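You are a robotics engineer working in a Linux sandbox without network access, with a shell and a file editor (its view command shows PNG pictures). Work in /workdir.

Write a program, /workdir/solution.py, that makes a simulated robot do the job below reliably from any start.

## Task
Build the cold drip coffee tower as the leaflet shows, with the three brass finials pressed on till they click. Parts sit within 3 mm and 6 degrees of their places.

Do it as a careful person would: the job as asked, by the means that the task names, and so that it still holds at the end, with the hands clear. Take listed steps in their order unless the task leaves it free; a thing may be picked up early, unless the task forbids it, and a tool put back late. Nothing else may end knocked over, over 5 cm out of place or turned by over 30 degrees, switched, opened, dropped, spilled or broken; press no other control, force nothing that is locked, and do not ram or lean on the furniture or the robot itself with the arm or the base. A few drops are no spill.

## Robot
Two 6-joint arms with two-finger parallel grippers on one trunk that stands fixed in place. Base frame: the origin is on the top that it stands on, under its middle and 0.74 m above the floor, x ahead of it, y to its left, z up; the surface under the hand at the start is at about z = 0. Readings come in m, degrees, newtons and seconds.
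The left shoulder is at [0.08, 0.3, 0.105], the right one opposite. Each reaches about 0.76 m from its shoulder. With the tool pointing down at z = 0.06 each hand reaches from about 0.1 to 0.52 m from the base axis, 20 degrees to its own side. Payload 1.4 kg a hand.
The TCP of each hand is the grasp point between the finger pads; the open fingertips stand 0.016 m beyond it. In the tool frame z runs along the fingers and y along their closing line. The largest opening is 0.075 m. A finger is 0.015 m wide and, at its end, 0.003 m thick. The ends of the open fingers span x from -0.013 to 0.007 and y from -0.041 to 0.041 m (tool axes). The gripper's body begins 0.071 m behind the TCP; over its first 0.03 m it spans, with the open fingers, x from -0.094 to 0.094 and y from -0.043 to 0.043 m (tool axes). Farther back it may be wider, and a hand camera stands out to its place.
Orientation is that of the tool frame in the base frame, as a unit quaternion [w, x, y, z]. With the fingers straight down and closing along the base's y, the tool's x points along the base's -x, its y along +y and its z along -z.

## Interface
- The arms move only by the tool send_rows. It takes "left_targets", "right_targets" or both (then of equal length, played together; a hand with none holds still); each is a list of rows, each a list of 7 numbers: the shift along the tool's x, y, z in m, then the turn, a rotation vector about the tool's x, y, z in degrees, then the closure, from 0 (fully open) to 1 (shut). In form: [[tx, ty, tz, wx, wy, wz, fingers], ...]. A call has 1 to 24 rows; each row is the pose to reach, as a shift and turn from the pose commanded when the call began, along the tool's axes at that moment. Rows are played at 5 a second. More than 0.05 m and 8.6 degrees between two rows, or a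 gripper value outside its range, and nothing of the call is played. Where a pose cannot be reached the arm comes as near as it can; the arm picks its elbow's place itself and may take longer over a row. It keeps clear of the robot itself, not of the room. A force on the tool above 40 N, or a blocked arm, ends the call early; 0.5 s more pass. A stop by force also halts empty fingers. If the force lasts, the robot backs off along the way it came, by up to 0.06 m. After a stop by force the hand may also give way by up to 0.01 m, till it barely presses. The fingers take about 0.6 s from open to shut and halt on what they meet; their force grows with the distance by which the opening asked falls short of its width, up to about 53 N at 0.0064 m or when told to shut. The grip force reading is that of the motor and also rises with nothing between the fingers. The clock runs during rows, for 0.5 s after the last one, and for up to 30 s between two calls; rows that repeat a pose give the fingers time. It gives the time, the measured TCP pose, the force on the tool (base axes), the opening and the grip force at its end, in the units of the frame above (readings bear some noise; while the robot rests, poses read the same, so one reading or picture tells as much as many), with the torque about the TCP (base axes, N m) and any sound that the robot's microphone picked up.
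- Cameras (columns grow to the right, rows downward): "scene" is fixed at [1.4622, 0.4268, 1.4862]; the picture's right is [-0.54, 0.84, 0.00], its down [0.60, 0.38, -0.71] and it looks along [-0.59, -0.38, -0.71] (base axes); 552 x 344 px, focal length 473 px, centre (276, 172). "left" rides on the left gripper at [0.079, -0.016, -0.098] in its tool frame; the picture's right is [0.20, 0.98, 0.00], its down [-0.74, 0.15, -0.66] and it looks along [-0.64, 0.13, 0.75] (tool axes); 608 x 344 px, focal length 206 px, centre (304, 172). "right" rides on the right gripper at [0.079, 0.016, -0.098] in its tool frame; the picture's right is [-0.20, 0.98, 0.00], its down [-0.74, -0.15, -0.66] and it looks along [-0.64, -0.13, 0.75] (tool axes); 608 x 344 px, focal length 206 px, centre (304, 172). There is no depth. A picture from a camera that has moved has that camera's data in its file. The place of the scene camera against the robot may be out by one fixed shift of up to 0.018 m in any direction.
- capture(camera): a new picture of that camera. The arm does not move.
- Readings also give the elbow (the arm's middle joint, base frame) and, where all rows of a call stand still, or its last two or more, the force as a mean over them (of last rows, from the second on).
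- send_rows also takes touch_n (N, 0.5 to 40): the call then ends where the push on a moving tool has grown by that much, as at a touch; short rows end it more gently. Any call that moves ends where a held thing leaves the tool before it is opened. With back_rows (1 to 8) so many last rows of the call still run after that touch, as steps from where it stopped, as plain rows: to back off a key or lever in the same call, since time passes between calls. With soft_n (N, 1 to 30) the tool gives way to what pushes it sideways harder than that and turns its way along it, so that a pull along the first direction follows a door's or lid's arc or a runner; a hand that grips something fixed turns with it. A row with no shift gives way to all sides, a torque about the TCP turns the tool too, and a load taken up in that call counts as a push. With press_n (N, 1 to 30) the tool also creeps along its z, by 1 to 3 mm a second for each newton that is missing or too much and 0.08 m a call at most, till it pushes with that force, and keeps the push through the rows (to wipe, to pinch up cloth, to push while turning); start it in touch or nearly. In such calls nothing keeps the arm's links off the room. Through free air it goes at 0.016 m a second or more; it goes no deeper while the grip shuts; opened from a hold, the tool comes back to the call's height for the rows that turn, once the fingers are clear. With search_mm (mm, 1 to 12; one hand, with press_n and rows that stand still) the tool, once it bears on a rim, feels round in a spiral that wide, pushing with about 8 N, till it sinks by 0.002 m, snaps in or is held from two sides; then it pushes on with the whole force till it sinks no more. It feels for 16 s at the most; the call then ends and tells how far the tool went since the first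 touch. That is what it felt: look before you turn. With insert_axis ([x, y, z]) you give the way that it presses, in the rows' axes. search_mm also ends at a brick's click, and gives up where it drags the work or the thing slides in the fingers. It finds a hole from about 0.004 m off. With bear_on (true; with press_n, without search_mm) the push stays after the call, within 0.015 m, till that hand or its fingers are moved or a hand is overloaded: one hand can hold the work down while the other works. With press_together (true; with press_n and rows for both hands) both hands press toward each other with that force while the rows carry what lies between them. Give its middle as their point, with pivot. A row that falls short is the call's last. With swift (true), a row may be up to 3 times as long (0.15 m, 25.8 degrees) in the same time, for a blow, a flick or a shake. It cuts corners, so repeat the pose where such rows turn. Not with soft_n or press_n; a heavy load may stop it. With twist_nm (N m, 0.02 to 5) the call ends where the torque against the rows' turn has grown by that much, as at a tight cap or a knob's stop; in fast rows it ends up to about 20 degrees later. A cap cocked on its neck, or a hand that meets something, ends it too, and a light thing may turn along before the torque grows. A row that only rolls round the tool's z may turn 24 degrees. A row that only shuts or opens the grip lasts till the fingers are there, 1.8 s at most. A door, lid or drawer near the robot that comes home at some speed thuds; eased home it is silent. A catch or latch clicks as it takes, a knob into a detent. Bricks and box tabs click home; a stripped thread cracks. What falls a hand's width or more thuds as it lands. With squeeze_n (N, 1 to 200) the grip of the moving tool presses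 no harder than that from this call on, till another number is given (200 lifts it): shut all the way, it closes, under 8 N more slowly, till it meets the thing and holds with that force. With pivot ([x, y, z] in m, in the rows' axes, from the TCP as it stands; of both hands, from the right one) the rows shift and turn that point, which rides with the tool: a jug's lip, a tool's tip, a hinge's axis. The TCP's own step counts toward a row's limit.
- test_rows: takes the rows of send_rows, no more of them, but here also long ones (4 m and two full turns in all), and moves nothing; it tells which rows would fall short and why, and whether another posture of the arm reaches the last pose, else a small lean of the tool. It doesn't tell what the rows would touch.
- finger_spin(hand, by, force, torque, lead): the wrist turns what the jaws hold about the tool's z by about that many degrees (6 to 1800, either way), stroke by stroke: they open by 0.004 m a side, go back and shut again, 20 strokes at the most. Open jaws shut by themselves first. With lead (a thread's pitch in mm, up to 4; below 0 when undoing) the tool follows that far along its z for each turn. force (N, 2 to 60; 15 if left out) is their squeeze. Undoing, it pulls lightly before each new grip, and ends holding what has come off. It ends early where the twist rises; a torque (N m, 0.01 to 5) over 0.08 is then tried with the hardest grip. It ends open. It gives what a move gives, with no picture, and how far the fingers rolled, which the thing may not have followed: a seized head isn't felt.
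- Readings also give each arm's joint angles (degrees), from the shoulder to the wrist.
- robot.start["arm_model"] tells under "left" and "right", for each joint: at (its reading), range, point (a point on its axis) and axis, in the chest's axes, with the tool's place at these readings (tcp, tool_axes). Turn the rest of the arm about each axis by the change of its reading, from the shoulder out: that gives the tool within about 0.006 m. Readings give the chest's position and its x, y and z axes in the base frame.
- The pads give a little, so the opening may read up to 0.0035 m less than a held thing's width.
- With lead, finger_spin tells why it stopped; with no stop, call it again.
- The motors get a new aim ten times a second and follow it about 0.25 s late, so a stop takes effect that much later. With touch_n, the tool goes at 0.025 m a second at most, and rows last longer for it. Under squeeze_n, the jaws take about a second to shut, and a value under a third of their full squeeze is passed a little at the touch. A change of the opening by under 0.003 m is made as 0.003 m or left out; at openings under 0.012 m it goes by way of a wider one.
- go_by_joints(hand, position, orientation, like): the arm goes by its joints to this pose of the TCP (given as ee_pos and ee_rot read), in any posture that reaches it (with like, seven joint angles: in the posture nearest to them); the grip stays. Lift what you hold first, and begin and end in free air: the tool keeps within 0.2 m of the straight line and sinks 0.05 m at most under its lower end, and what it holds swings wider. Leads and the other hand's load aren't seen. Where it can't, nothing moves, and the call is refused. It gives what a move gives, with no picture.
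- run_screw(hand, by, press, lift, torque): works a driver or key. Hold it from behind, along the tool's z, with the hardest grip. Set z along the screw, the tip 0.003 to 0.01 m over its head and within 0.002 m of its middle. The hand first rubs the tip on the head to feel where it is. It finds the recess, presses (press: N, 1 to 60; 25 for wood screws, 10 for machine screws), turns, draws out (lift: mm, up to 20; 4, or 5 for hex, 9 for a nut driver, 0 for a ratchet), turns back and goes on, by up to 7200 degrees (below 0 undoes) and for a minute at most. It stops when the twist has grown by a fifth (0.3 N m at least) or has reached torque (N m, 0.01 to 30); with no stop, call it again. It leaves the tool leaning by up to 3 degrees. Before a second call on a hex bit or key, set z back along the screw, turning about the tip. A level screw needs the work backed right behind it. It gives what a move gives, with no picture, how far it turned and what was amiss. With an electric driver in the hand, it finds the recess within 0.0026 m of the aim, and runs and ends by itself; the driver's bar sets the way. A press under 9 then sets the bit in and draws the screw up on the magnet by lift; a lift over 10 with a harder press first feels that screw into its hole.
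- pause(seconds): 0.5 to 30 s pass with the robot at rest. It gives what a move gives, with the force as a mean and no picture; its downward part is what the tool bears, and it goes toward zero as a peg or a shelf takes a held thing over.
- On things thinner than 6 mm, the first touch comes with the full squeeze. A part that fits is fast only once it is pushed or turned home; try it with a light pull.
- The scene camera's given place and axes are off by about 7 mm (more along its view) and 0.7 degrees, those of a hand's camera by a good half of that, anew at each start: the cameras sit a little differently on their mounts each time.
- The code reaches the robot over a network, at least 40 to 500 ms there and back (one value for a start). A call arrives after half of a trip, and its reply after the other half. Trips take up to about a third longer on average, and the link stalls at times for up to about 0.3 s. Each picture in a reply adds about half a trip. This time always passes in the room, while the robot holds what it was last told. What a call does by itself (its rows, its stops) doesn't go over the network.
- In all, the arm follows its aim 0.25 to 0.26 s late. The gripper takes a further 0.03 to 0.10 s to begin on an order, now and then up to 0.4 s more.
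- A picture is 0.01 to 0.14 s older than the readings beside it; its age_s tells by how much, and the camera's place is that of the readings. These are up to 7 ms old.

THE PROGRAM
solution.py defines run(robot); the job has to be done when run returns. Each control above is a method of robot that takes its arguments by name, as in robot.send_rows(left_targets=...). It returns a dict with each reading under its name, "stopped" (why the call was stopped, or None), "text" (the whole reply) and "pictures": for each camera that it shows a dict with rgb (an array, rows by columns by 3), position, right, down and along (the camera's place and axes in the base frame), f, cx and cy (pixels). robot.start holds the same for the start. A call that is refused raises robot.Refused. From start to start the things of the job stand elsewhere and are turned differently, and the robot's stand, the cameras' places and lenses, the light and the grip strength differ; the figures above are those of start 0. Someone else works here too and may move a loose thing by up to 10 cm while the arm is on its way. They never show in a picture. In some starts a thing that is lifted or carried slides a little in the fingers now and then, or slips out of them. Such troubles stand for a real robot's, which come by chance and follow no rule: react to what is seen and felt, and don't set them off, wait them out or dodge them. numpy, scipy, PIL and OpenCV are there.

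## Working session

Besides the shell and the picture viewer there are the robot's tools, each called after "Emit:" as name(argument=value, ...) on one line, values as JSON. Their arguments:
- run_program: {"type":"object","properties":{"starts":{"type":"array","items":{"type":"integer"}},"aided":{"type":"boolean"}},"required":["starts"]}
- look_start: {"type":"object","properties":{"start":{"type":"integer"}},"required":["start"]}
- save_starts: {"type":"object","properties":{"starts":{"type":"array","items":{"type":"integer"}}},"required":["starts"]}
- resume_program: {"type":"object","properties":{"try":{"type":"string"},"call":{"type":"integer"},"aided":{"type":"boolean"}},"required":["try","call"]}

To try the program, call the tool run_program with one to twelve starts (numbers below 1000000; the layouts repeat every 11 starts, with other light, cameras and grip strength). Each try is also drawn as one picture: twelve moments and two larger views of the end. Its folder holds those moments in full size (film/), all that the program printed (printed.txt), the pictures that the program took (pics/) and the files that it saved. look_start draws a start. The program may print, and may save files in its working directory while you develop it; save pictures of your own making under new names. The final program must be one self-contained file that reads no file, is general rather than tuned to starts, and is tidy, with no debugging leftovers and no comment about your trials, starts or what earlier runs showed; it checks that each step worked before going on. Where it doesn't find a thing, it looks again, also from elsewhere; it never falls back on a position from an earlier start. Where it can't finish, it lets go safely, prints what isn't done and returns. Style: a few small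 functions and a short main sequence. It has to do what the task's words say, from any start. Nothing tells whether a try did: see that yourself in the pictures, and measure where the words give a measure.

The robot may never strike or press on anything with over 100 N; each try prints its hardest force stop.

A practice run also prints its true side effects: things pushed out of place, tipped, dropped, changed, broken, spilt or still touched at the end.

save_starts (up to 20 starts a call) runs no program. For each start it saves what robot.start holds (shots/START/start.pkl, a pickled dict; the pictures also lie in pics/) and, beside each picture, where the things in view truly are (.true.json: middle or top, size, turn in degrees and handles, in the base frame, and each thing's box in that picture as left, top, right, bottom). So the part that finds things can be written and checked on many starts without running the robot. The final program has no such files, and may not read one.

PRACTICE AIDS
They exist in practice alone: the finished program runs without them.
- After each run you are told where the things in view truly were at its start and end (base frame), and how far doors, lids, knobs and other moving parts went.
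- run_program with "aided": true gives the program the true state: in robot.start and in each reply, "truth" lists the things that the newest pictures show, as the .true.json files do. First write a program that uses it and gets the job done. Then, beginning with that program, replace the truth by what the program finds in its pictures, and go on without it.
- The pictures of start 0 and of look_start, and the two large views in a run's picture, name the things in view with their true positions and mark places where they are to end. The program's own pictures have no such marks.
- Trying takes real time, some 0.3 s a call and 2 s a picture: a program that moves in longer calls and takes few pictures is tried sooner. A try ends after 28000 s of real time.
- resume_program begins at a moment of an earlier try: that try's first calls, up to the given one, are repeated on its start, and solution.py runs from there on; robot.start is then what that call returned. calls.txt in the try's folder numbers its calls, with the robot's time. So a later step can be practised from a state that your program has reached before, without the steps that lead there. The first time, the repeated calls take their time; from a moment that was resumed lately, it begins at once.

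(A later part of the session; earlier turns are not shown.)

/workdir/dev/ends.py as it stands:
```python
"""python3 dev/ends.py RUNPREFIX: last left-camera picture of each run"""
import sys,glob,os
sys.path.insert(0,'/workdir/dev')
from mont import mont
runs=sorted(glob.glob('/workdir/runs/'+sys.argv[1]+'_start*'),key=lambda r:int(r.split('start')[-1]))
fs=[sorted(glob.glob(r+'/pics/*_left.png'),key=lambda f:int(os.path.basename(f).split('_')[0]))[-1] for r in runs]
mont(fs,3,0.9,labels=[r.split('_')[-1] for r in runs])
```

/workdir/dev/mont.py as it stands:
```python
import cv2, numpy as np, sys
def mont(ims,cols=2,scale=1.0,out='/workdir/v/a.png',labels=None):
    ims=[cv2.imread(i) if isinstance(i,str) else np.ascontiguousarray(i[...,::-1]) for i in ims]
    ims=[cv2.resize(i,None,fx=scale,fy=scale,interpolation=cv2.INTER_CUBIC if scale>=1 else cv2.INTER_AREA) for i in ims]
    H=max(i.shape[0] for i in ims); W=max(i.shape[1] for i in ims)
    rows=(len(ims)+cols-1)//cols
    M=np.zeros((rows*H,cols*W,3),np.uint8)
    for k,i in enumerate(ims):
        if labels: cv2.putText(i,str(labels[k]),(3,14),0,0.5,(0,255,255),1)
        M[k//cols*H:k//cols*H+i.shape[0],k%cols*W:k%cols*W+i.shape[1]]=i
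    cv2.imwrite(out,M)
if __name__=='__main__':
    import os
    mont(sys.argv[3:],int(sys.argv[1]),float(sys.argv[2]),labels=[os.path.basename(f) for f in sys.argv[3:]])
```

Emit:
run_program(starts=[126,166,188,134,135,136,137,138,139,140,141,142])

```text
start 126: the program ran to its end; ended at 1251 s after 817 calls; force stops 0; side effects: none; picture: runs/073_start126/film.png
truly, at the start (base frame, m): tower base middle [0.231, -0.28, 0.012], turned 100.0 degrees; drip dish middle [0.335, -0.112, 0.008], turned 84.0 degrees; small carafe middle [0.196, -0.09, 0.044], turned 98.0 degrees; white funnel middle [0.003, -0.172, 0.012], turned 61.0 degrees; pale post middle [0.164, -0.597, 0.091], turned 92.0 degrees; dark post middle [0.166, -0.647, 0.091], turned 92.0 degrees; dark post middle [0.116, -0.649, 0.091], turned 92.0 degrees; pale post middle [0.064, -0.6, 0.091], turned 92.0 degrees; dark post middle [0.066, -0.65, 0.091], turned 92.0 degrees; tower shelf middle [0.299, -0.496, 0.006], turned 87.0 degrees; tower shelf middle [0.108, -0.475, 0.006], turned 90.0 degrees; coffee cylinder middle [0.314, -0.013, 0.048], turned 93.0 degrees; steel filter middle [0.21, 0.017, 0.031], turned 78.0 degrees; red spreader middle [0.1, -0.004, 0.01], turned 118.0 degrees; water globe middle [0.325, 0.098, 0.049], turned 62.0 degrees; globe lid middle [0.105, 0.079, 0.009], turned 90.0 degrees
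truly, at the end (base frame, m): tower base middle [0.273, -0.285, 0.012], turned 121.0 degrees; drip dish middle [0.288, -0.276, 0.027], turned 53.0 degrees; small carafe middle [0.287, -0.277, 0.066], turned 39.0 degrees; pale post middle [0.347, -0.309, 0.093], turned 122.0 degrees; dark post middle [0.348, -0.309, 0.23], turned -134.0 degrees; pale post middle [0.286, -0.209, 0.093], turned 165.0 degrees; dark post middle [0.286, -0.209, 0.23], turned -161.0 degrees; dark post middle [0.229, -0.311, 0.23], turned -119.0 degrees; tower shelf middle [0.273, -0.285, 0.282], turned 121.0 degrees; tower shelf middle [0.273, -0.286, 0.155], turned 121.0 degrees; coffee cylinder middle [0.287, -0.276, 0.189], turned 50.0 degrees; steel filter middle [0.288, -0.275, 0.196], turned 19.0 degrees; red spreader middle [0.288, -0.276, 0.239], turned -47.0 degrees; water globe middle [0.287, -0.277, 0.321], turned 0.0 degrees; globe lid middle [0.286, -0.277, 0.372], turned -73.0 degrees; drip needle middle [0.287, -0.277, 0.338], turned -158.0 degrees
drip dish: the drip dish is not where it was
The tower is built.
cpu 176 real 1281

start 166: the program ran to its end; ended at 1408 s after 891 calls; force stops 0; side effects: none; picture: runs/073_start166/film.png
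truly, at the start (base frame, m): tower base middle [0.219, -0.272, 0.012], turned 81.0 degrees; drip dish middle [0.428, -0.171, 0.008], turned 99.0 degrees; small carafe middle [0.303, -0.104, 0.044], turned 74.0 degrees; white funnel middle [0.204, -0.096, 0.012], turned 115.0 degrees; pale post middle [0.241, -0.617, 0.091], turned 99.0 degrees; dark post middle [0.249, -0.667, 0.091], turned 99.0 degrees; pale post middle [0.191, -0.625, 0.091], turned 99.0 degrees; dark post middle [0.199, -0.675, 0.091], turned 99.0 degrees; pale post middle [0.142, -0.633, 0.091], turned 99.0 degrees; dark post middle [0.15, -0.683, 0.091], turned 99.0 degrees; tower shelf middle [0.403, -0.516, 0.006], turned 101.0 degrees; tower shelf middle [0.165, -0.475, 0.006], turned 93.0 degrees; coffee cylinder middle [0.436, 0.003, 0.048], turned 103.0 degrees; steel filter middle [0.335, 0.007, 0.031], turned 76.0 degrees; red spreader middle [0.189, 0.018, 0.01], turned 89.0 degrees; water globe middle [0.397, 0.11, 0.049], turned 104.0 degrees
truly, at the end (base frame, m): tower base middle [0.258, -0.264, 0.012], turned 56.0 degrees; drip dish middle [0.272, -0.272, 0.027], turned 98.0 degrees; small carafe middle [0.271, -0.273, 0.066], turned 41.0 degrees; pale post middle [0.267, -0.34, 0.093], turned 102.0 degrees; dark post middle [0.267, -0.341, 0.23], turned -124.0 degrees; pale post middle [0.333, -0.243, 0.093], turned 102.0 degrees; dark post middle [0.333, -0.243, 0.23], turned -124.0 degrees; pale post middle [0.216, -0.235, 0.093], turned 178.0 degrees; dark post middle [0.216, -0.235, 0.23], turned -106.0 degrees; tower shelf middle [0.271, -0.29, 0.282], turned 176.0 degrees; tower shelf middle [0.258, -0.263, 0.155], turned 56.0 degrees; coffee cylinder middle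 [0.271, -0.273, 0.189], turned 70.0 degrees; steel filter middle [0.271, -0.273, 0.196], turned 43.0 degrees; red spreader middle [0.271, -0.273, 0.239], turned 22.0 degrees; water globe middle [0.272, -0.274, 0.321], turned 82.0 degrees; globe lid middle [0.271, -0.275, 0.372], turned -7.0 degrees
finial 2: the finial is not where it was
The tower is built.
cpu 186 real 1422

start 188: the program ran to its end; ended at 1551 s after 848 calls; force stops 0; side effects: none; picture: runs/073_start188/film.png
truly, at the start (base frame, m): tower base middle [0.219, -0.272, 0.012], turned 81.0 degrees; drip dish middle [0.428, -0.171, 0.008], turned 99.0 degrees; small carafe middle [0.303, -0.104, 0.044], turned 74.0 degrees; white funnel middle [0.204, -0.096, 0.012], turned 115.0 degrees; pale post middle [0.241, -0.617, 0.091], turned 99.0 degrees; dark post middle [0.249, -0.667, 0.091], turned 99.0 degrees; pale post middle [0.191, -0.625, 0.091], turned 99.0 degrees; dark post middle [0.199, -0.675, 0.091], turned 99.0 degrees; pale post middle [0.142, -0.633, 0.091], turned 99.0 degrees; dark post middle [0.15, -0.683, 0.091], turned 99.0 degrees; tower shelf middle [0.403, -0.516, 0.006], turned 101.0 degrees; tower shelf middle [0.165, -0.475, 0.006], turned 93.0 degrees; coffee cylinder middle [0.436, 0.003, 0.048], turned 103.0 degrees; steel filter middle [0.335, 0.007, 0.031], turned 76.0 degrees; red spreader middle [0.189, 0.018, 0.01], turned 89.0 degrees; water globe middle [0.397, 0.11, 0.049], turned 104.0 degrees
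truly, at the end (base frame, m): tower base middle [0.258, -0.263, 0.012], turned 58.0 degrees; drip dish middle [0.273, -0.271, 0.027], turned 102.0 degrees; small carafe middle [0.272, -0.271, 0.066], turned 39.0 degrees; dark post middle [0.269, -0.339, 0.23], turned -122.0 degrees; pale post middle [0.332, -0.24, 0.093], turned 102.0 degrees; dark post middle [0.332, -0.24, 0.23], turned -122.0 degrees; pale post middle [0.214, -0.235, 0.093], turned -179.0 degrees; dark post middle [0.214, -0.234, 0.23], turned -105.0 degrees; tower shelf middle [0.271, -0.288, 0.282], turned 178.0 degrees; tower shelf middle [0.258, -0.262, 0.155], turned 58.0 degrees; coffee cylinder middle [0.272, -0.272, 0.189], turned 74.0 degrees; steel filter middle [0.271, -0.271, 0.196], turned 45.0 degrees; red spreader middle [0.272, -0.271, 0.239], turned 25.0 degrees; water globe middle [0.271, -0.271, 0.321], turned 56.0 degrees; globe lid middle [0.272, -0.272, 0.372], turned -4.0 degrees; drip needle middle [0.271, -0.272, 0.338], turned 174.0 degrees
The tower is built.
cpu 173 real 1392

start 134: the program ran to its end; ended at 1425 s after 751 calls; force stops 0; side effects: none; picture: runs/073_start134/film.png
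truly, at the start (base frame, m): tower base middle [0.298, -0.283, 0.012], turned 87.0 degrees; drip dish middle [0.414, -0.106, 0.008], turned 89.0 degrees; small carafe middle [0.306, -0.13, 0.044], turned 101.0 degrees; white funnel middle [0.128, -0.193, 0.012], turned 62.0 degrees; pale post middle [0.226, -0.615, 0.091], turned 105.0 degrees; dark post middle [0.239, -0.663, 0.091], turned 105.0 degrees; pale post middle [0.177, -0.628, 0.091], turned 105.0 degrees; dark post middle [0.19, -0.676, 0.091], turned 105.0 degrees; pale post middle [0.129, -0.641, 0.091], turned 105.0 degrees; dark post middle [0.142, -0.689, 0.091], turned 105.0 degrees; tower shelf middle [0.386, -0.496, 0.006], turned 87.0 degrees; tower shelf middle [0.208, -0.475, 0.006], turned 90.0 degrees; coffee cylinder middle [0.445, -0.005, 0.048], turned 103.0 degrees; steel filter middle [0.318, -0.013, 0.031], turned 68.0 degrees; red spreader middle [0.201, 0.007, 0.01], turned 98.0 degrees; water globe middle [0.405, 0.136, 0.049], turned 75.0 degrees
truly, at the end (base frame, m): tower base middle [0.298, -0.283, 0.012], turned 87.0 degrees; drip dish middle [0.316, -0.284, 0.027], turned 55.0 degrees; small carafe middle [0.315, -0.284, 0.066], turned 70.0 degrees; pale post middle [0.346, -0.345, 0.093], turned 87.0 degrees; dark post middle [0.345, -0.346, 0.23], turned -89.0 degrees; pale post middle [0.352, -0.228, 0.093], turned 131.0 degrees; dark post middle [0.353, -0.228, 0.23], turned -93.0 degrees; dark post middle [0.248, -0.28, 0.23], turned -123.0 degrees; tower shelf middle [0.299, -0.283, 0.282], turned 86.0 degrees; tower shelf middle [0.298, -0.283, 0.155], turned 86.0 degrees; coffee cylinder middle [0.314, -0.285, 0.189], turned 54.0 degrees; steel filter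 middle [0.315, -0.285, 0.196], turned 19.0 degrees; red spreader middle [0.314, -0.285, 0.239], turned 47.0 degrees; water globe middle [0.315, -0.284, 0.321], turned 28.0 degrees; globe lid middle [0.314, -0.284, 0.372], turned 51.0 degrees; drip needle middle [0.314, -0.284, 0.338], turned -171.0 degrees
The tower is built.
cpu 170 real 1367

start 135: the program ran to its end; ended at 1436 s after 820 calls; force stops 0; side effects: none; picture: runs/073_start135/film.png
truly, at the start (base frame, m): tower base middle [0.24, -0.267, 0.012], turned 101.0 degrees; drip dish middle [0.398, -0.137, 0.008], turned 84.0 degrees; small carafe middle [0.294, -0.092, 0.044], turned 98.0 degrees; pale post middle [0.359, -0.615, 0.091], turned 86.0 degrees; dark post middle [0.356, -0.664, 0.091], turned 86.0 degrees; pale post middle [0.31, -0.611, 0.091], turned 86.0 degrees; dark post middle [0.306, -0.661, 0.091], turned 86.0 degrees; pale post middle [0.26, -0.607, 0.091], turned 86.0 degrees; dark post middle [0.256, -0.657, 0.091], turned 86.0 degrees; tower shelf middle [0.411, -0.471, 0.006], turned 96.0 degrees; tower shelf middle [0.217, -0.481, 0.006], turned 90.0 degrees; coffee cylinder middle [0.391, 0.05, 0.048], turned 94.0 degrees; steel filter middle [0.298, 0.016, 0.031], turned 107.0 degrees; red spreader middle [0.146, 0.017, 0.01], turned 101.0 degrees; water globe middle [0.4, 0.15, 0.049], turned 82.0 degrees; globe lid middle [0.144, 0.107, 0.009], turned 63.0 degrees
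truly, at the end (base frame, m): tower base middle [0.284, -0.274, 0.012], turned 125.0 degrees; drip dish middle [0.299, -0.265, 0.027], turned 75.0 degrees; small carafe middle [0.297, -0.265, 0.066], turned 57.0 degrees; pale post middle [0.36, -0.293, 0.093], turned 127.0 degrees; dark post middle [0.243, -0.303, 0.23], turned 141.0 degrees; dark post middle [0.292, -0.197, 0.23], turned 127.0 degrees; pale post middle [0.243, -0.303, 0.093], turned 170.0 degrees; dark post middle [0.36, -0.293, 0.23], turned 110.0 degrees; tower shelf middle [0.285, -0.273, 0.282], turned 125.0 degrees; tower shelf middle [0.284, -0.274, 0.155], turned 125.0 degrees; coffee cylinder middle [0.297, -0.264, 0.189], turned 56.0 degrees; steel filter middle [0.297, -0.263, 0.196], turned 67.0 degrees; water globe middle [0.299, -0.264, 0.321], turned 30.0 degrees; globe lid middle [0.298, -0.265, 0.372], turned -36.0 degrees; drip needle middle [0.298, -0.265, 0.338], turned 158.0 degrees; brass finial middle [0.36, -0.293, 0.302], turned 175.0 degrees
globe: the globe is not where it was
The tower is built.
cpu 175 real 1356

start 136: the program ran to its end; ended at 1282 s after 809 calls; force stops 0; side effects: none; picture: runs/073_start136/film.png
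truly, at the start (base frame, m): tower base middle [0.253, -0.288, 0.012], turned 87.0 degrees; drip dish middle [0.451, -0.189, 0.008], turned 92.0 degrees; small carafe middle [0.277, -0.106, 0.044], turned 70.0 degrees; white funnel middle [0.159, -0.109, 0.012], turned 74.0 degrees; pale post middle [0.243, -0.641, 0.091], turned 96.0 degrees; dark post middle [0.248, -0.691, 0.091], turned 96.0 degrees; pale post middle [0.193, -0.646, 0.091], turned 96.0 degrees; dark post middle [0.198, -0.696, 0.091], turned 96.0 degrees; pale post middle [0.144, -0.651, 0.091], turned 96.0 degrees; dark post middle [0.148, -0.701, 0.091], turned 96.0 degrees; tower shelf middle [0.397, -0.514, 0.006], turned 84.0 degrees; tower shelf middle [0.19, -0.507, 0.006], turned 91.0 degrees; coffee cylinder middle [0.443, -0.058, 0.048], turned 75.0 degrees; steel filter middle [0.297, 0.019, 0.031], turned 65.0 degrees; red spreader middle [0.191, 0.018, 0.01], turned 71.0 degrees; water globe middle [0.408, 0.143, 0.049], turned 69.0 degrees
truly, at the end (base frame, m): tower base middle [0.287, -0.274, 0.012], turned 63.0 degrees; drip dish middle [0.303, -0.283, 0.027], turned 68.0 degrees; small carafe middle [0.302, -0.282, 0.066], turned 31.0 degrees; pale post middle [0.306, -0.35, 0.093], turned 80.0 degrees; dark post middle [0.305, -0.35, 0.23], turned -102.0 degrees; pale post middle [0.359, -0.245, 0.093], turned -102.0 degrees; dark post middle [0.359, -0.245, 0.23], turned -117.0 degrees; pale post middle [0.241, -0.252, 0.093], turned 167.0 degrees; dark post middle [0.241, -0.252, 0.23], turned -117.0 degrees; tower shelf middle [0.286, -0.275, 0.282], turned 63.0 degrees; tower shelf middle [0.303, -0.299, 0.155], turned -177.0 degrees; coffee cylinder middle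 [0.301, -0.283, 0.189], turned 50.0 degrees; steel filter middle [0.302, -0.283, 0.196], turned 9.0 degrees; red spreader middle [0.301, -0.283, 0.239], turned 1.0 degrees; water globe middle [0.301, -0.282, 0.321], turned 12.0 degrees; globe lid middle [0.3, -0.282, 0.372], turned 4.0 degrees
The tower is built.
cpu 169 real 1281

start 137: the program ran to its end; ended at 1400 s after 955 calls; force stops 0; side effects: none; picture: runs/073_start137/film.png
truly, at the start (base frame, m): tower base middle [0.231, -0.28, 0.012], turned 100.0 degrees; drip dish middle [0.335, -0.112, 0.008], turned 84.0 degrees; pale post middle [0.164, -0.597, 0.091], turned 92.0 degrees; dark post middle [0.166, -0.647, 0.091], turned 92.0 degrees; pale post middle [0.114, -0.599, 0.091], turned 92.0 degrees; dark post middle [0.116, -0.649, 0.091], turned 92.0 degrees; pale post middle [0.064, -0.6, 0.091], turned 92.0 degrees; dark post middle [0.066, -0.65, 0.091], turned 92.0 degrees; tower shelf middle [0.299, -0.496, 0.006], turned 87.0 degrees; tower shelf middle [0.108, -0.475, 0.006], turned 90.0 degrees; coffee cylinder middle [0.314, -0.013, 0.048], turned 93.0 degrees; steel filter middle [0.21, 0.017, 0.031], turned 78.0 degrees; red spreader middle [0.1, -0.004, 0.01], turned 118.0 degrees; water globe middle [0.325, 0.098, 0.049], turned 62.0 degrees; globe lid middle [0.105, 0.079, 0.009], turned 90.0 degrees; drip needle middle [0.018, -0.653, 0.065], turned 92.0 degrees
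truly, at the end (base frame, m): tower base middle [0.273, -0.286, 0.012], turned 124.0 degrees; drip dish middle [0.287, -0.278, 0.027], turned 42.0 degrees; small carafe middle [0.287, -0.278, 0.066], turned 90.0 degrees; pale post middle [0.348, -0.307, 0.093], turned 126.0 degrees; dark post middle [0.348, -0.307, 0.23], turned -130.0 degrees; pale post middle [0.23, -0.315, 0.093], turned -146.0 degrees; dark post middle [0.23, -0.315, 0.23], turned -132.0 degrees; tower shelf middle [0.273, -0.286, 0.282], turned 123.0 degrees; tower shelf middle [0.274, -0.286, 0.155], turned 124.0 degrees; coffee cylinder middle [0.287, -0.276, 0.189], turned 52.0 degrees; steel filter middle [0.287, -0.275, 0.196], turned 22.0 degrees; water globe middle [0.288, -0.278, 0.321], turned 4.0 degrees; globe lid middle [0.287, -0.277, 0.372], turned -73.0 degrees; drip needle middle [0.287, -0.278, 0.338], turned 173.0 degrees; brass finial middle [0.348, -0.307, 0.302], turned 171.0 degrees; brass finial middle [0.283, -0.21, 0.302], turned -105.0 degrees
carafe: the carafe is not where it was
The tower is built.
cpu 202 real 1457

start 138: the program ran to its end; ended at 1505 s after 779 calls; force stops 0; side effects: none; picture: runs/073_start138/film.png
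truly, at the start (base frame, m): tower base middle [0.305, -0.274, 0.012], turned 92.0 degrees; drip dish middle [0.394, -0.122, 0.008], turned 94.0 degrees; small carafe middle [0.291, -0.117, 0.044], turned 73.0 degrees; white funnel middle [0.199, -0.107, 0.012], turned 81.0 degrees; pale post middle [0.268, -0.6, 0.091], turned 92.0 degrees; dark post middle [0.27, -0.65, 0.091], turned 92.0 degrees; pale post middle [0.218, -0.602, 0.091], turned 92.0 degrees; dark post middle [0.22, -0.652, 0.091], turned 92.0 degrees; pale post middle [0.168, -0.604, 0.091], turned 92.0 degrees; dark post middle [0.17, -0.654, 0.091], turned 92.0 degrees; tower shelf middle [0.396, -0.493, 0.006], turned 93.0 degrees; tower shelf middle [0.184, -0.465, 0.006], turned 90.0 degrees; coffee cylinder middle [0.416, -0.024, 0.048], turned 101.0 degrees; steel filter middle [0.333, 0.008, 0.031], turned 97.0 degrees; red spreader middle [0.155, 0.013, 0.01], turned 110.0 degrees; water globe middle [0.395, 0.108, 0.049], turned 114.0 degrees
truly, at the end (base frame, m): tower base middle [0.305, -0.274, 0.012], turned 92.0 degrees; drip dish middle [0.32, -0.274, 0.027], turned 65.0 degrees; small carafe middle [0.32, -0.272, 0.066], turned 25.0 degrees; pale post middle [0.358, -0.331, 0.093], turned 94.0 degrees; dark post middle [0.254, -0.277, 0.23], turned 153.0 degrees; pale post middle [0.254, -0.277, 0.093], turned 168.0 degrees; dark post middle [0.358, -0.331, 0.23], turned 122.0 degrees; tower shelf middle [0.305, -0.275, 0.282], turned 92.0 degrees; tower shelf middle [0.33, -0.288, 0.155], turned -148.0 degrees; coffee cylinder middle [0.322, -0.274, 0.189], turned 61.0 degrees; steel filter middle [0.323, -0.274, 0.196], turned 55.0 degrees; red spreader middle [0.323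, -0.274, 0.239], turned -54.0 degrees; water globe middle [0.322, -0.274, 0.321], turned 57.0 degrees; globe lid middle [0.322, -0.274, 0.372], turned 34.0 degrees; drip needle middle [0.321, -0.274, 0.338], turned 177.0 degrees; brass finial middle [0.358, -0.331, 0.302], turned -157.0 degrees
The tower is built.
cpu 169 real 1381

start 139: the program ran to its end; ended at 1487 s after 845 calls; force stops 0; side effects: none; picture: runs/073_start139/film.png
truly, at the start (base frame, m): tower base middle [0.26, -0.216, 0.012], turned 96.0 degrees; drip dish middle [0.404, -0.051, 0.008], turned 74.0 degrees; small carafe middle [0.438, -0.177, 0.044], turned 86.0 degrees; pale post middle [0.305, -0.578, 0.091], turned 120.0 degrees; dark post middle [0.33, -0.621, 0.091], turned 120.0 degrees; pale post middle [0.262, -0.603, 0.091], turned 120.0 degrees; dark post middle [0.287, -0.646, 0.091], turned 120.0 degrees; pale post middle [0.219, -0.628, 0.091], turned 120.0 degrees; dark post middle [0.244, -0.671, 0.091], turned 120.0 degrees; tower shelf middle [0.447, -0.346, 0.006], turned 83.0 degrees; tower shelf middle [0.226, -0.43, 0.006], turned 97.0 degrees; coffee cylinder middle [0.488, 0.07, 0.048], turned 94.0 degrees; steel filter middle [0.371, 0.051, 0.031], turned 117.0 degrees; red spreader middle [0.27, 0.026, 0.01], turned 60.0 degrees; water globe middle [0.47, 0.159, 0.049], turned 88.0 degrees; globe lid middle [0.211, 0.167, 0.009], turned 93.0 degrees
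truly, at the end (base frame, m): tower base middle [0.262, -0.21, 0.012], turned 71.0 degrees; drip dish middle [0.278, -0.214, 0.027], turned 26.0 degrees; small carafe middle [0.278, -0.215, 0.066], turned 98.0 degrees; pale post middle [0.329, -0.171, 0.093], turned -173.0 degrees; dark post middle [0.29, -0.282, 0.23], turned -108.0 degrees; pale post middle [0.213, -0.193, 0.093], turned 177.0 degrees; dark post middle [0.328, -0.171, 0.23], turned -105.0 degrees; pale post middle [0.29, -0.282, 0.093], turned -92.0 degrees; dark post middle [0.213, -0.193, 0.23], turned -125.0 degrees; tower shelf middle [0.261, -0.21, 0.282], turned 71.0 degrees; tower shelf middle [0.28, -0.231, 0.155], turned -169.0 degrees; coffee cylinder middle [0.276, -0.215, 0.189], turned 62.0 degrees; steel filter middle [0.277, -0.215, 0.196], turned 99.0 degrees; red spreader middle [0.276, -0.215, 0.239], turned 25.0 degrees; water globe middle [0.277, -0.215, 0.321], turned 114.0 degrees; globe lid middle [0.276, -0.215, 0.372], turned 26.0 degrees
coffee cylinder: the coffee cylinder has slid in the fingers
The tower is built.
cpu 207 real 1438

start 140: the program ran to its end; ended at 1201 s after 799 calls; force stops 0; side effects: none; picture: runs/073_start140/film.png
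truly, at the start (base frame, m): tower base middle [0.245, -0.266, 0.012], turned 95.0 degrees; drip dish middle [0.429, -0.214, 0.008], turned 107.0 degrees; small carafe middle [0.274, -0.114, 0.044], turned 106.0 degrees; white funnel middle [0.111, -0.158, 0.012], turned 81.0 degrees; pale post middle [0.354, -0.635, 0.091], turned 78.0 degrees; dark post middle [0.344, -0.684, 0.091], turned 78.0 degrees; pale post middle [0.305, -0.625, 0.091], turned 78.0 degrees; dark post middle [0.295, -0.673, 0.091], turned 78.0 degrees; pale post middle [0.257, -0.614, 0.091], turned 78.0 degrees; dark post middle [0.246, -0.663, 0.091], turned 78.0 degrees; tower shelf middle [0.42, -0.451, 0.006], turned 91.0 degrees; tower shelf middle [0.182, -0.468, 0.006], turned 99.0 degrees; coffee cylinder middle [0.435, -0.042, 0.048], turned 94.0 degrees; steel filter middle [0.319, 0.009, 0.031], turned 86.0 degrees; red spreader middle [0.102, -0.073, 0.01], turned 100.0 degrees; water globe middle [0.373, 0.141, 0.049], turned 112.0 degrees
truly, at the end (base frame, m): tower base middle [0.286, -0.277, 0.012], turned 119.0 degrees; drip dish middle [0.301, -0.268, 0.027], turned 106.0 degrees; small carafe middle [0.302, -0.269, 0.066], turned 76.0 degrees; pale post middle [0.359, -0.304, 0.093], turned 121.0 degrees; dark post middle [0.359, -0.304, 0.23], turned -108.0 degrees; pale post middle [0.303, -0.201, 0.093], turned 163.0 degrees; dark post middle [0.303, -0.201, 0.23], turned 149.0 degrees; tower shelf middle [0.286, -0.276, 0.282], turned 118.0 degrees; tower shelf middle [0.286, -0.277, 0.155], turned 118.0 degrees; coffee cylinder middle [0.301, -0.268, 0.189], turned 76.0 degrees; steel filter middle [0.302, -0.268, 0.196], turned 52.0 degrees; water globe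 middle [0.301, -0.269, 0.321], turned 65.0 degrees; globe lid middle [0.3, -0.269, 0.372], turned 3.0 degrees; drip needle middle [0.3, -0.269, 0.338], turned 168.0 degrees; brass finial middle [0.303, -0.201, 0.302], turned -135.0 degrees; brass finial middle [0.359, -0.304, 0.302], turned 171.0 degrees
The tower is built.
cpu 165 real 1267

start 141: the program ran to its end; ended at 1562 s after 944 calls; force stops 0; side effects: none; picture: runs/073_start141/film.png
truly, at the start (base frame, m): tower base middle [0.232, -0.283, 0.012], turned 93.0 degrees; drip dish middle [0.286, -0.115, 0.008], turned 79.0 degrees; small carafe middle [0.176, -0.121, 0.044], turned 112.0 degrees; white funnel middle [-0.048, -0.234, 0.012], turned 69.0 degrees; pale post middle [0.249, -0.635, 0.091], turned 100.0 degrees; dark post middle [0.257, -0.684, 0.091], turned 100.0 degrees; pale post middle [0.2, -0.643, 0.091], turned 100.0 degrees; dark post middle [0.208, -0.693, 0.091], turned 100.0 degrees; pale post middle [0.15, -0.652, 0.091], turned 100.0 degrees; dark post middle [0.159, -0.701, 0.091], turned 100.0 degrees; tower shelf middle [0.284, -0.476, 0.006], turned 93.0 degrees; tower shelf middle [0.074, -0.477, 0.006], turned 86.0 degrees; coffee cylinder middle [0.313, 0.005, 0.048], turned 85.0 degrees; steel filter middle [0.198, 0.001, 0.031], turned 101.0 degrees; water globe middle [0.316, 0.106, 0.049], turned 82.0 degrees; globe lid middle [0.077, 0.082, 0.009], turned 75.0 degrees
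truly, at the end (base frame, m): tower base middle [0.268, -0.265, 0.012], turned 69.0 degrees; drip dish middle [0.284, -0.271, 0.027], turned 44.0 degrees; small carafe middle [0.283, -0.271, 0.066], turned 76.0 degrees; pale post middle [0.294, -0.338, 0.093], turned 100.0 degrees; dark post middle [0.294, -0.338, 0.23], turned -111.0 degrees; pale post middle [0.22, -0.247, 0.093], turned 160.0 degrees; dark post middle [0.336, -0.229, 0.23], turned -111.0 degrees; pale post middle [0.336, -0.229, 0.093], turned 114.0 degrees; dark post middle [0.22, -0.247, 0.23], turned -110.0 degrees; tower shelf middle [0.268, -0.265, 0.282], turned 69.0 degrees; tower shelf middle [0.286, -0.288, 0.155], turned -171.0 degrees; coffee cylinder middle [0.284, -0.272, 0.189], turned 52.0 degrees; steel filter middle [0.284, -0.271, 0.196], turned 50.0 degrees; water globe middle [0.284, -0.272, 0.321], turned 33.0 degrees; globe lid middle [0.284, -0.271, 0.372], turned 129.0 degrees; drip needle middle [0.284, -0.271, 0.338], turned 177.0 degrees
finial 1: the part has slipped out of the fingers
finial 2: the part has slipped out of the fingers
lid: the lid needs another hold
The tower is built.
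cpu 233 real 1449

start 142: the program ran to its end; ended at 1366 s after 794 calls; force stops 0; side effects: none; picture: runs/073_start142/film.png
truly, at the start (base frame, m): tower base middle [0.307, -0.285, 0.012], turned 95.0 degrees; drip dish middle [0.412, -0.109, 0.008], turned 98.0 degrees; small carafe middle [0.292, -0.085, 0.044], turned 90.0 degrees; white funnel middle [0.135, -0.096, 0.012], turned 68.0 degrees; pale post middle [0.28, -0.614, 0.091], turned 104.0 degrees; dark post middle [0.291, -0.663, 0.091], turned 104.0 degrees; pale post middle [0.231, -0.626, 0.091], turned 104.0 degrees; dark post middle [0.243, -0.674, 0.091], turned 104.0 degrees; pale post middle [0.182, -0.638, 0.091], turned 104.0 degrees; dark post middle [0.194, -0.686, 0.091], turned 104.0 degrees; tower shelf middle [0.404, -0.485, 0.006], turned 91.0 degrees; tower shelf middle [0.13, -0.473, 0.006], turned 89.0 degrees; coffee cylinder middle [0.388, -0.008, 0.048], turned 86.0 degrees; steel filter middle [0.295, 0.02, 0.031], turned 100.0 degrees; red spreader middle [0.173, 0.016, 0.01], turned 86.0 degrees; water globe middle [0.351, 0.139, 0.049], turned 90.0 degrees
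truly, at the end (base frame, m): tower base middle [0.307, -0.285, 0.012], turned 95.0 degrees; drip dish middle [0.325, -0.285, 0.027], turned 58.0 degrees; small carafe middle [0.325, -0.284, 0.066], turned 53.0 degrees; pale post middle [0.363, -0.34, 0.093], turned 141.0 degrees; dark post middle [0.363, -0.339, 0.23], turned -83.0 degrees; pale post middle [0.256, -0.29, 0.093], turned 170.0 degrees; dark post middle [0.256, -0.291, 0.23], turned -128.0 degrees; tower shelf middle [0.307, -0.286, 0.282], turned 95.0 degrees; tower shelf middle [0.333, -0.298, 0.155], turned -145.0 degrees; coffee cylinder middle [0.324, -0.284, 0.189], turned 48.0 degrees; steel filter middle [0.325, -0.283, 0.196], turned 44.0 degrees; red spreader middle [0.325, -0.284, 0.239], turned 0.0 degrees; water globe middle [0.324, -0.283, 0.321], turned 35.0 degrees; globe lid middle [0.323, -0.283, 0.372], turned 16.0 degrees; drip needle middle [0.323, -0.283, 0.338], turned -178.0 degrees; brass finial middle [0.363, -0.339, 0.302], turned -153.0 degrees
lower shelf: the part has slipped out of the fingers
The tower is built.
cpu 167 real 1307
```

```bash
cd /workdir; python3 dev/ends.py 073; for r in 166 188; do grep "STEP needle" -A22 runs/073_start$r/say.txt | cut -c1-170; done; grep -h "choose funnel" runs/073*/say.txt; grep -c "click\|snap" runs/073*/say.txt
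```

```text
[778 1211s 1225r] STEP needle
[780 1219s 1229r] choose needle [84.      1.1824  0.4772] [ 0.1053 -0.6914  0.0035] 2
[784 1229s 1233r] pick [ nan 0.44] [-1.  -5.3 36.2 -6.   3.3 -8.4]
[786 1231s 1234r] pick [ nan 0.68] [-0.6  3.2 14.2  7.2  3.  -3.8]
[789 1234s 1235r] closed 0.0184 [ 1.3 -0.4 -0.2 -2.  -8.4 -2.5]
[793 1239s 1239r] rise 25.7 1.7 [0.0, 0.5, -1.1]
[795 1241s 1240r] lifted 0.0184 0.85 [ 1.3  0.  -0.6 -1.8 -2.4 10.3]
[802 1263s 1256r] hover [ nan 0.59 0.95 0.65] [ 10.1  -3.9 131.7] 5.9 sd [0.6 2.5 1.4] lag [-1.  -1.1  2.2 -3.1 -0.9 -1.2]
[807 1272s 1262r] near [ nan 0.81 0.92 0.63] [-11.    2.3 112.5] 0.7 sd [0.5 2.1 0.9] lag [-1.  -0.5  0.2 -0.6 -1.   0.1]
[810 1278s 1268r] slide? [0.69 0.7  0.64 0.67 0.67 0.61 0.46 0.22] -1.9
[810 1278s 1268r] near2 [ nan 0.71 0.97 0.92] [ -9.3   8.2 110.4] 3.1 sd [1.1 1.2 0.6] lag [-1.  -0.5  0.3 -0.6 -1.  -0.1]
[815 1284s 1273r] slide? [0.73 0.75 0.71 0.71 0.65 0.73 0.2  0.28] 1.5
[815 1284s 1274r] near [ nan 0.74 0.9  0.93] [  0.8  -6.3 106.5] 1.8 sd [1.2 1.3 0.9] lag [-1.2 -0.5  0.6 -1.4 -1.2 -0.8]
[819 1293s 1281r] near2 [ nan 0.68 0.84 0.79] [  1.1  -6.9 105.5] 3.5 sd [0.3 0.9 0.4] lag [-1.2 -0.6  0.5 -1.3 -1.1 -0.8]
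[824 1298s 1285r] near [ nan 0.71 0.81 0.82] [  1.1   1.4 106.6] 0.9 sd [0.7 2.1 0.4] lag [-1.1 -0.4  0.8 -1.6 -1.1 -0.7]
[828 1306s 1291r] near2 [ nan 0.7  0.88 0.78] [ -2.3   1.7 106.5] 1.0 sd [0.5 0.8 0.5] lag [-1.3 -0.5  0.6 -1.5 -1.1 -0.7]
[832 1308s 1294r] near [ nan 0.64 0.88 0.8 ] [  0.5  -1.5 108.2] 0.1 sd [0.6 1.  0.7] lag [-1.3 -1.   1.2 -2.  -1.5 -0.6]
[836 1317s 1299r] near2 [ nan 0.68 0.78 0.8 ] [  2.1  -1.2 107.9] 0.4 sd [0.4 0.6 0.4] lag [-1.2 -0.7  0.7 -1.7 -1.5 -0.5]
[839 1319s 1304r] down [ nan 0.62 0.81 0.73] [-1.7 -0.7 94.3] 1.3 sd [0.6 0.9 0.5] lag [-1.5 -0.3  0.1 -1.2 -1.2 -0.3]
[842 1323s 1311r] down [0.46 0.7  0.73 0.62] [-0.8 -1.4 58.2] 0.3 sd [0.3 0.3 0.3] lag [-0.2 -0.6  0.7 -1.8  0.1 -0.8]
[845 1326s 1319r] down [0.67 0.49 0.76 0.71] [-0.7  0.8 37.4] 1.4 sd [0.3 0.2 0.2] lag [-0.9  0.1 -0.6  0.1 -0.7 -0.1]
[848 1331s 1329r] down [0.53 0.31 0.66 0.85] [-3.   0.2  6.5] 2.5 sd [0.5 0.6 0.2] lag [-0.5  0.1  0.3  0.   0.  -0.9]
[851 1333s 1334r] down [0.53 0.42 0.71 0.82] [-2.9  0.7  6.3] 2.2 sd [0.4 0.3 0.2] lag [-1.  -0.   1.   0.5 -0.6 -1.9]
[779 1400s 1269r] STEP needle
[781 1410s 1273r] choose needle [84.      1.1796  0.451 ] [ 0.1129 -0.6915  0.0038] 2
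[785 1421s 1279r] pick [ nan 0.65] [-1.   1.  37.4  5.2 -3.9  0.3]
[787 1423s 1280r] pick [ nan 0.87] [ 0.6  0.  14.1 -0.4  1.5 -2.1]
[789 1426s 1281r] closed 0.0188 [-0.1 -0.9 -0.2 -1.1 -0.2 -0.2]
[791 1430s 1283r] rise 29.9 1.0 [0.2, 0.5, -1.3]
[793 1432s 1285r] lifted 0.0188 0.78 [ 0.7  0.2 -0.3  1.4 -0.7 -3.4]
[800 1456s 1302r] hover [ nan 0.55 0.97 0.57] [  3.2  -2.  130.1] 3.9 sd [0.8 3.9 1.4] lag [-0.8 -1.1  1.8 -2.8 -0.8 -0.9]
[805 1464s 1311r] near [ nan 0.54 0.84 0.85] [  2.2   0.5 106.7] 0.9 sd [0.5 2.7 1.2] lag [-1.2 -0.9  1.2 -2.  -1.3 -0.8]
[808 1471s 1316r] slide? [0.61 0.53 0.51 0.63 0.16 0.56 0.21 0.21] 0.9
[808 1471s 1316r] near2 [ nan 0.69 0.88 0.66] [  5.3  -1.3 109.1] 1.7 sd [0.9 1.  0.6] lag [-1.3 -0.9  1.6 -2.2 -1.3 -0.8]
[813 1478s 1321r] near [ nan 0.62 0.9  0.46] [ -2.4   2.6 108. ] 0.8 sd [1.  1.2 0.5] lag [-0.5 -1.2  1.  -1.5 -0.1 -0.5]
[817 1488s 1327r] near2 [ nan 0.61 0.98 0.87] [  2.   6. 110.] 2.4 sd [0.5 0.7 0.5] lag [-0.4 -1.3  1.9 -1.7 -0.1 -0.5]
[822 1494s 1332r] slide? [0.63 0.64 0.64 0.64 0.11 0.56 0.13 0.11] -0.6
[822 1494s 1332r] near [ nan 0.65 0.88 0.87] [  0.2   0.2 108. ] 4.9 sd [0.8 1.1 0.8] lag [-0.2 -1.4  2.4 -3.  -0.2 -1.2]
[826 1504s 1339r] near2 [ nan 0.69 0.65 0.69] [ -0.8   0.6 107. ] 4.4 sd [0.6 0.7 0.6] lag [-0.1 -1.2  1.9 -2.8 -0.1 -1.2]
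[829 1508s 1346r] down [ nan 0.66 0.62 0.6 ] [-4.3 -1.1 92.9] 1.5 sd [0.9 1.  0.6] lag [ 0.1 -0.7  0.6 -1.5  0.5 -0.9]
[832 1512s 1358r] down [0.33 0.64 0.41 0.37] [-1.5  1.3 60.9] 0.7 sd [1.  1.2 0.6] lag [-0.7  0.1 -0.7  0.3 -0.  -0.2]
[835 1517s 1369r] down [0.24 0.59 0.72 0.4 ] [-1.3 -1.9 31.9] 0.4 sd [1.  1.3 1.1] lag [-1.2 -0.5  0.4 -1.2 -0.5 -1.2]
[838 1522s 1380r] down [0.24 0.41 0.79 0.72] [ 0.2 -1.6 -2.8] 0.5 sd [1.2 1.5 1.6] lag [-1.  -1.   1.  -2.6 -0.  -2.3]
[842 1527s 1385r] after [0.31 0.48 0.66 0.77] [-0.3  0.3 -3. ] 1.9 sd [1.  1.1 0.3] lag [-1.2 -0.7  0.8 -2.2 -0.9 -2. ]
[139 239s 329r] choose funnel [0.     0.8604 1.1945] [ 0.0031 -0.171   0.    ] 0
[90 219s 302r] choose funnel [0.     0.9128 1.1378] [ 0.1311 -0.1914  0.    ] 0
[125 239s 319r] choose funnel [20.      1.1653  1.1942] [ 0.1898 -0.1151  0.    ] 0
[131 224s 307r] choose funnel [20.      1.1476  1.1988] [ 0.1594 -0.1083  0.    ] 0
[129 234s 328r] choose funnel [0.     0.6334 1.1963] [ 0.0066 -0.1737  0.    ] 0
[97 219s 300r] choose funnel [20.      1.1849  1.193 ] [ 0.201  -0.1097  0.    ] 0
[135 247s 326r] choose funnel [20.      1.1963  1.1914] [ 0.1913 -0.0588  0.    ] 0
[126 205s 315r] choose funnel [10.      0.9131  1.1922] [ 0.1116 -0.1592  0.    ] 0
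[198 402s 435r] choose funnel [2.     0.4452 1.1975] [-0.0452 -0.2365  0.    ] 0
[85 183s 265r] choose funnel [20.      1.0961  1.1977] [ 0.1341 -0.0941  0.    ] 0
[161 240s 343r] choose funnel [20.      1.1993  1.1977] [ 0.2054 -0.097   0.    ] 0
[129 253s 322r] choose funnel [20.      1.1981  1.1965] [ 0.2067 -0.0979  0.    ] 0
runs/073_start126/say.txt:3
runs/073_start134/say.txt:3
runs/073_start135/say.txt:3
runs/073_start136/say.txt:3
runs/073_start137/say.txt:3
runs/073_start138/say.txt:3
runs/073_start139/say.txt:3
runs/073_start140/say.txt:3
runs/073_start141/say.txt:3
runs/073_start142/say.txt:3
runs/073_start166/say.txt:3
runs/073_start188/say.txt:3
```

View /workdir/v/a.png

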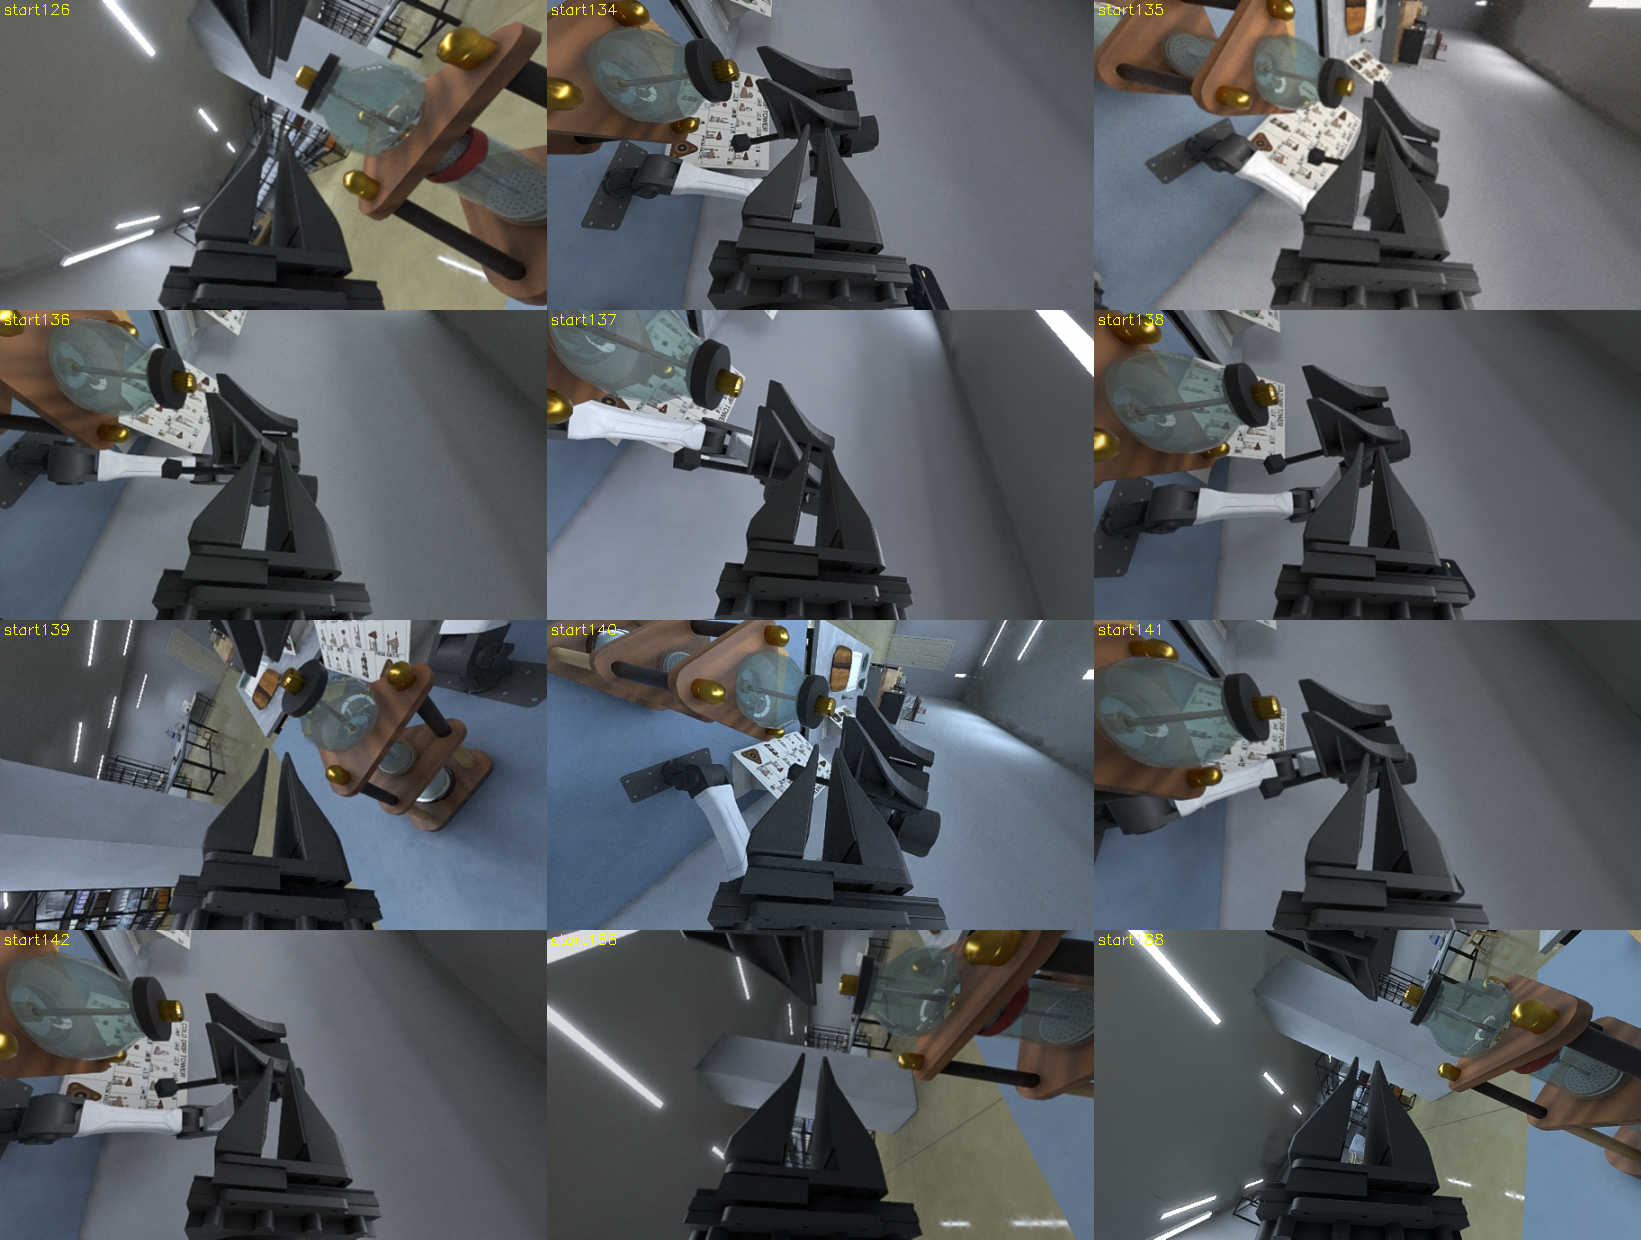

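```bash
cd /workdir; grep "STEP needle" -A40 runs/073_start166/say.txt | tail -n +23 | cut -c1-170; python3 dev/final.py; cp solution.py /tmp/final17.py
```

```text
[851 1333s 1334r] down [0.53 0.42 0.71 0.82] [-2.9  0.7  6.3] 2.2 sd [0.4 0.3 0.2] lag [-1.  -0.   1.   0.5 -0.6 -1.9]
[854 1335s 1340r] down [0.56 0.43 0.72 0.8 ] [-2.4  0.6  6.3] 1.8 sd [0.4 0.3 0.2] lag [-0.3  0.5  0.8  3.9  0.2 -0.1]
[865 1360s 1372r] near [ nan 0.59 0.61 0.73] [  1.3   1.8 109.8] 1.1 sd [0.9 0.9 0.8] lag [-1.  -0.1 -0.9  1.  -1.2  1.2]
[869 1369s 1379r] near2 [ nan 0.57 0.79 0.76] [  2.2  -1.1 109.5] 0.8 sd [0.4 0.8 0.4] lag [-1.  -0.1 -0.7  0.3 -1.3  0.5]
[872 1372s 1384r] down [ nan 0.59 0.71 0.7 ] [-1.6 -2.2 93. ] 1.4 sd [0.5 1.1 0.5] lag [-0.7 -0.5  0.3 -0.7 -0.6 -0.4]
[875 1376s 1394r] down [0.79 0.59 0.76 0.53] [-0.4 -0.6 61.2] 0.1 sd [0.3 0.2 0.3] lag [-0.4 -0.3 -0.2  0.3  0.1  0.1]
[878 1380s 1403r] down [0.81 0.41 0.64 0.59] [-0.1 -1.9 30.7] 0.4 sd [0.3 0.2 0.3] lag [-0.9 -0.2 -0.1 -0.8 -0.2 -1. ]
[881 1384s 1411r] down [0.42 0.42 0.93 0.64] [-1.6  0.5  0.6] 1.7 sd [0.7 1.5 1.5] lag [-1.3 -0.3  0.5 -1.  -0.2 -2.1]
[885 1388s 1417r] after [0.83 0.65 0.67 0.78] [-0.3  1.1 -0.1] 0.2 sd [0.3 0.2 0.4] lag [-0.4  0.3 -0.8  0.8 -0.4  0.4]
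unused top set()
unused attrs set() set()
2051 lines; over 130: [] over 120: 0
```

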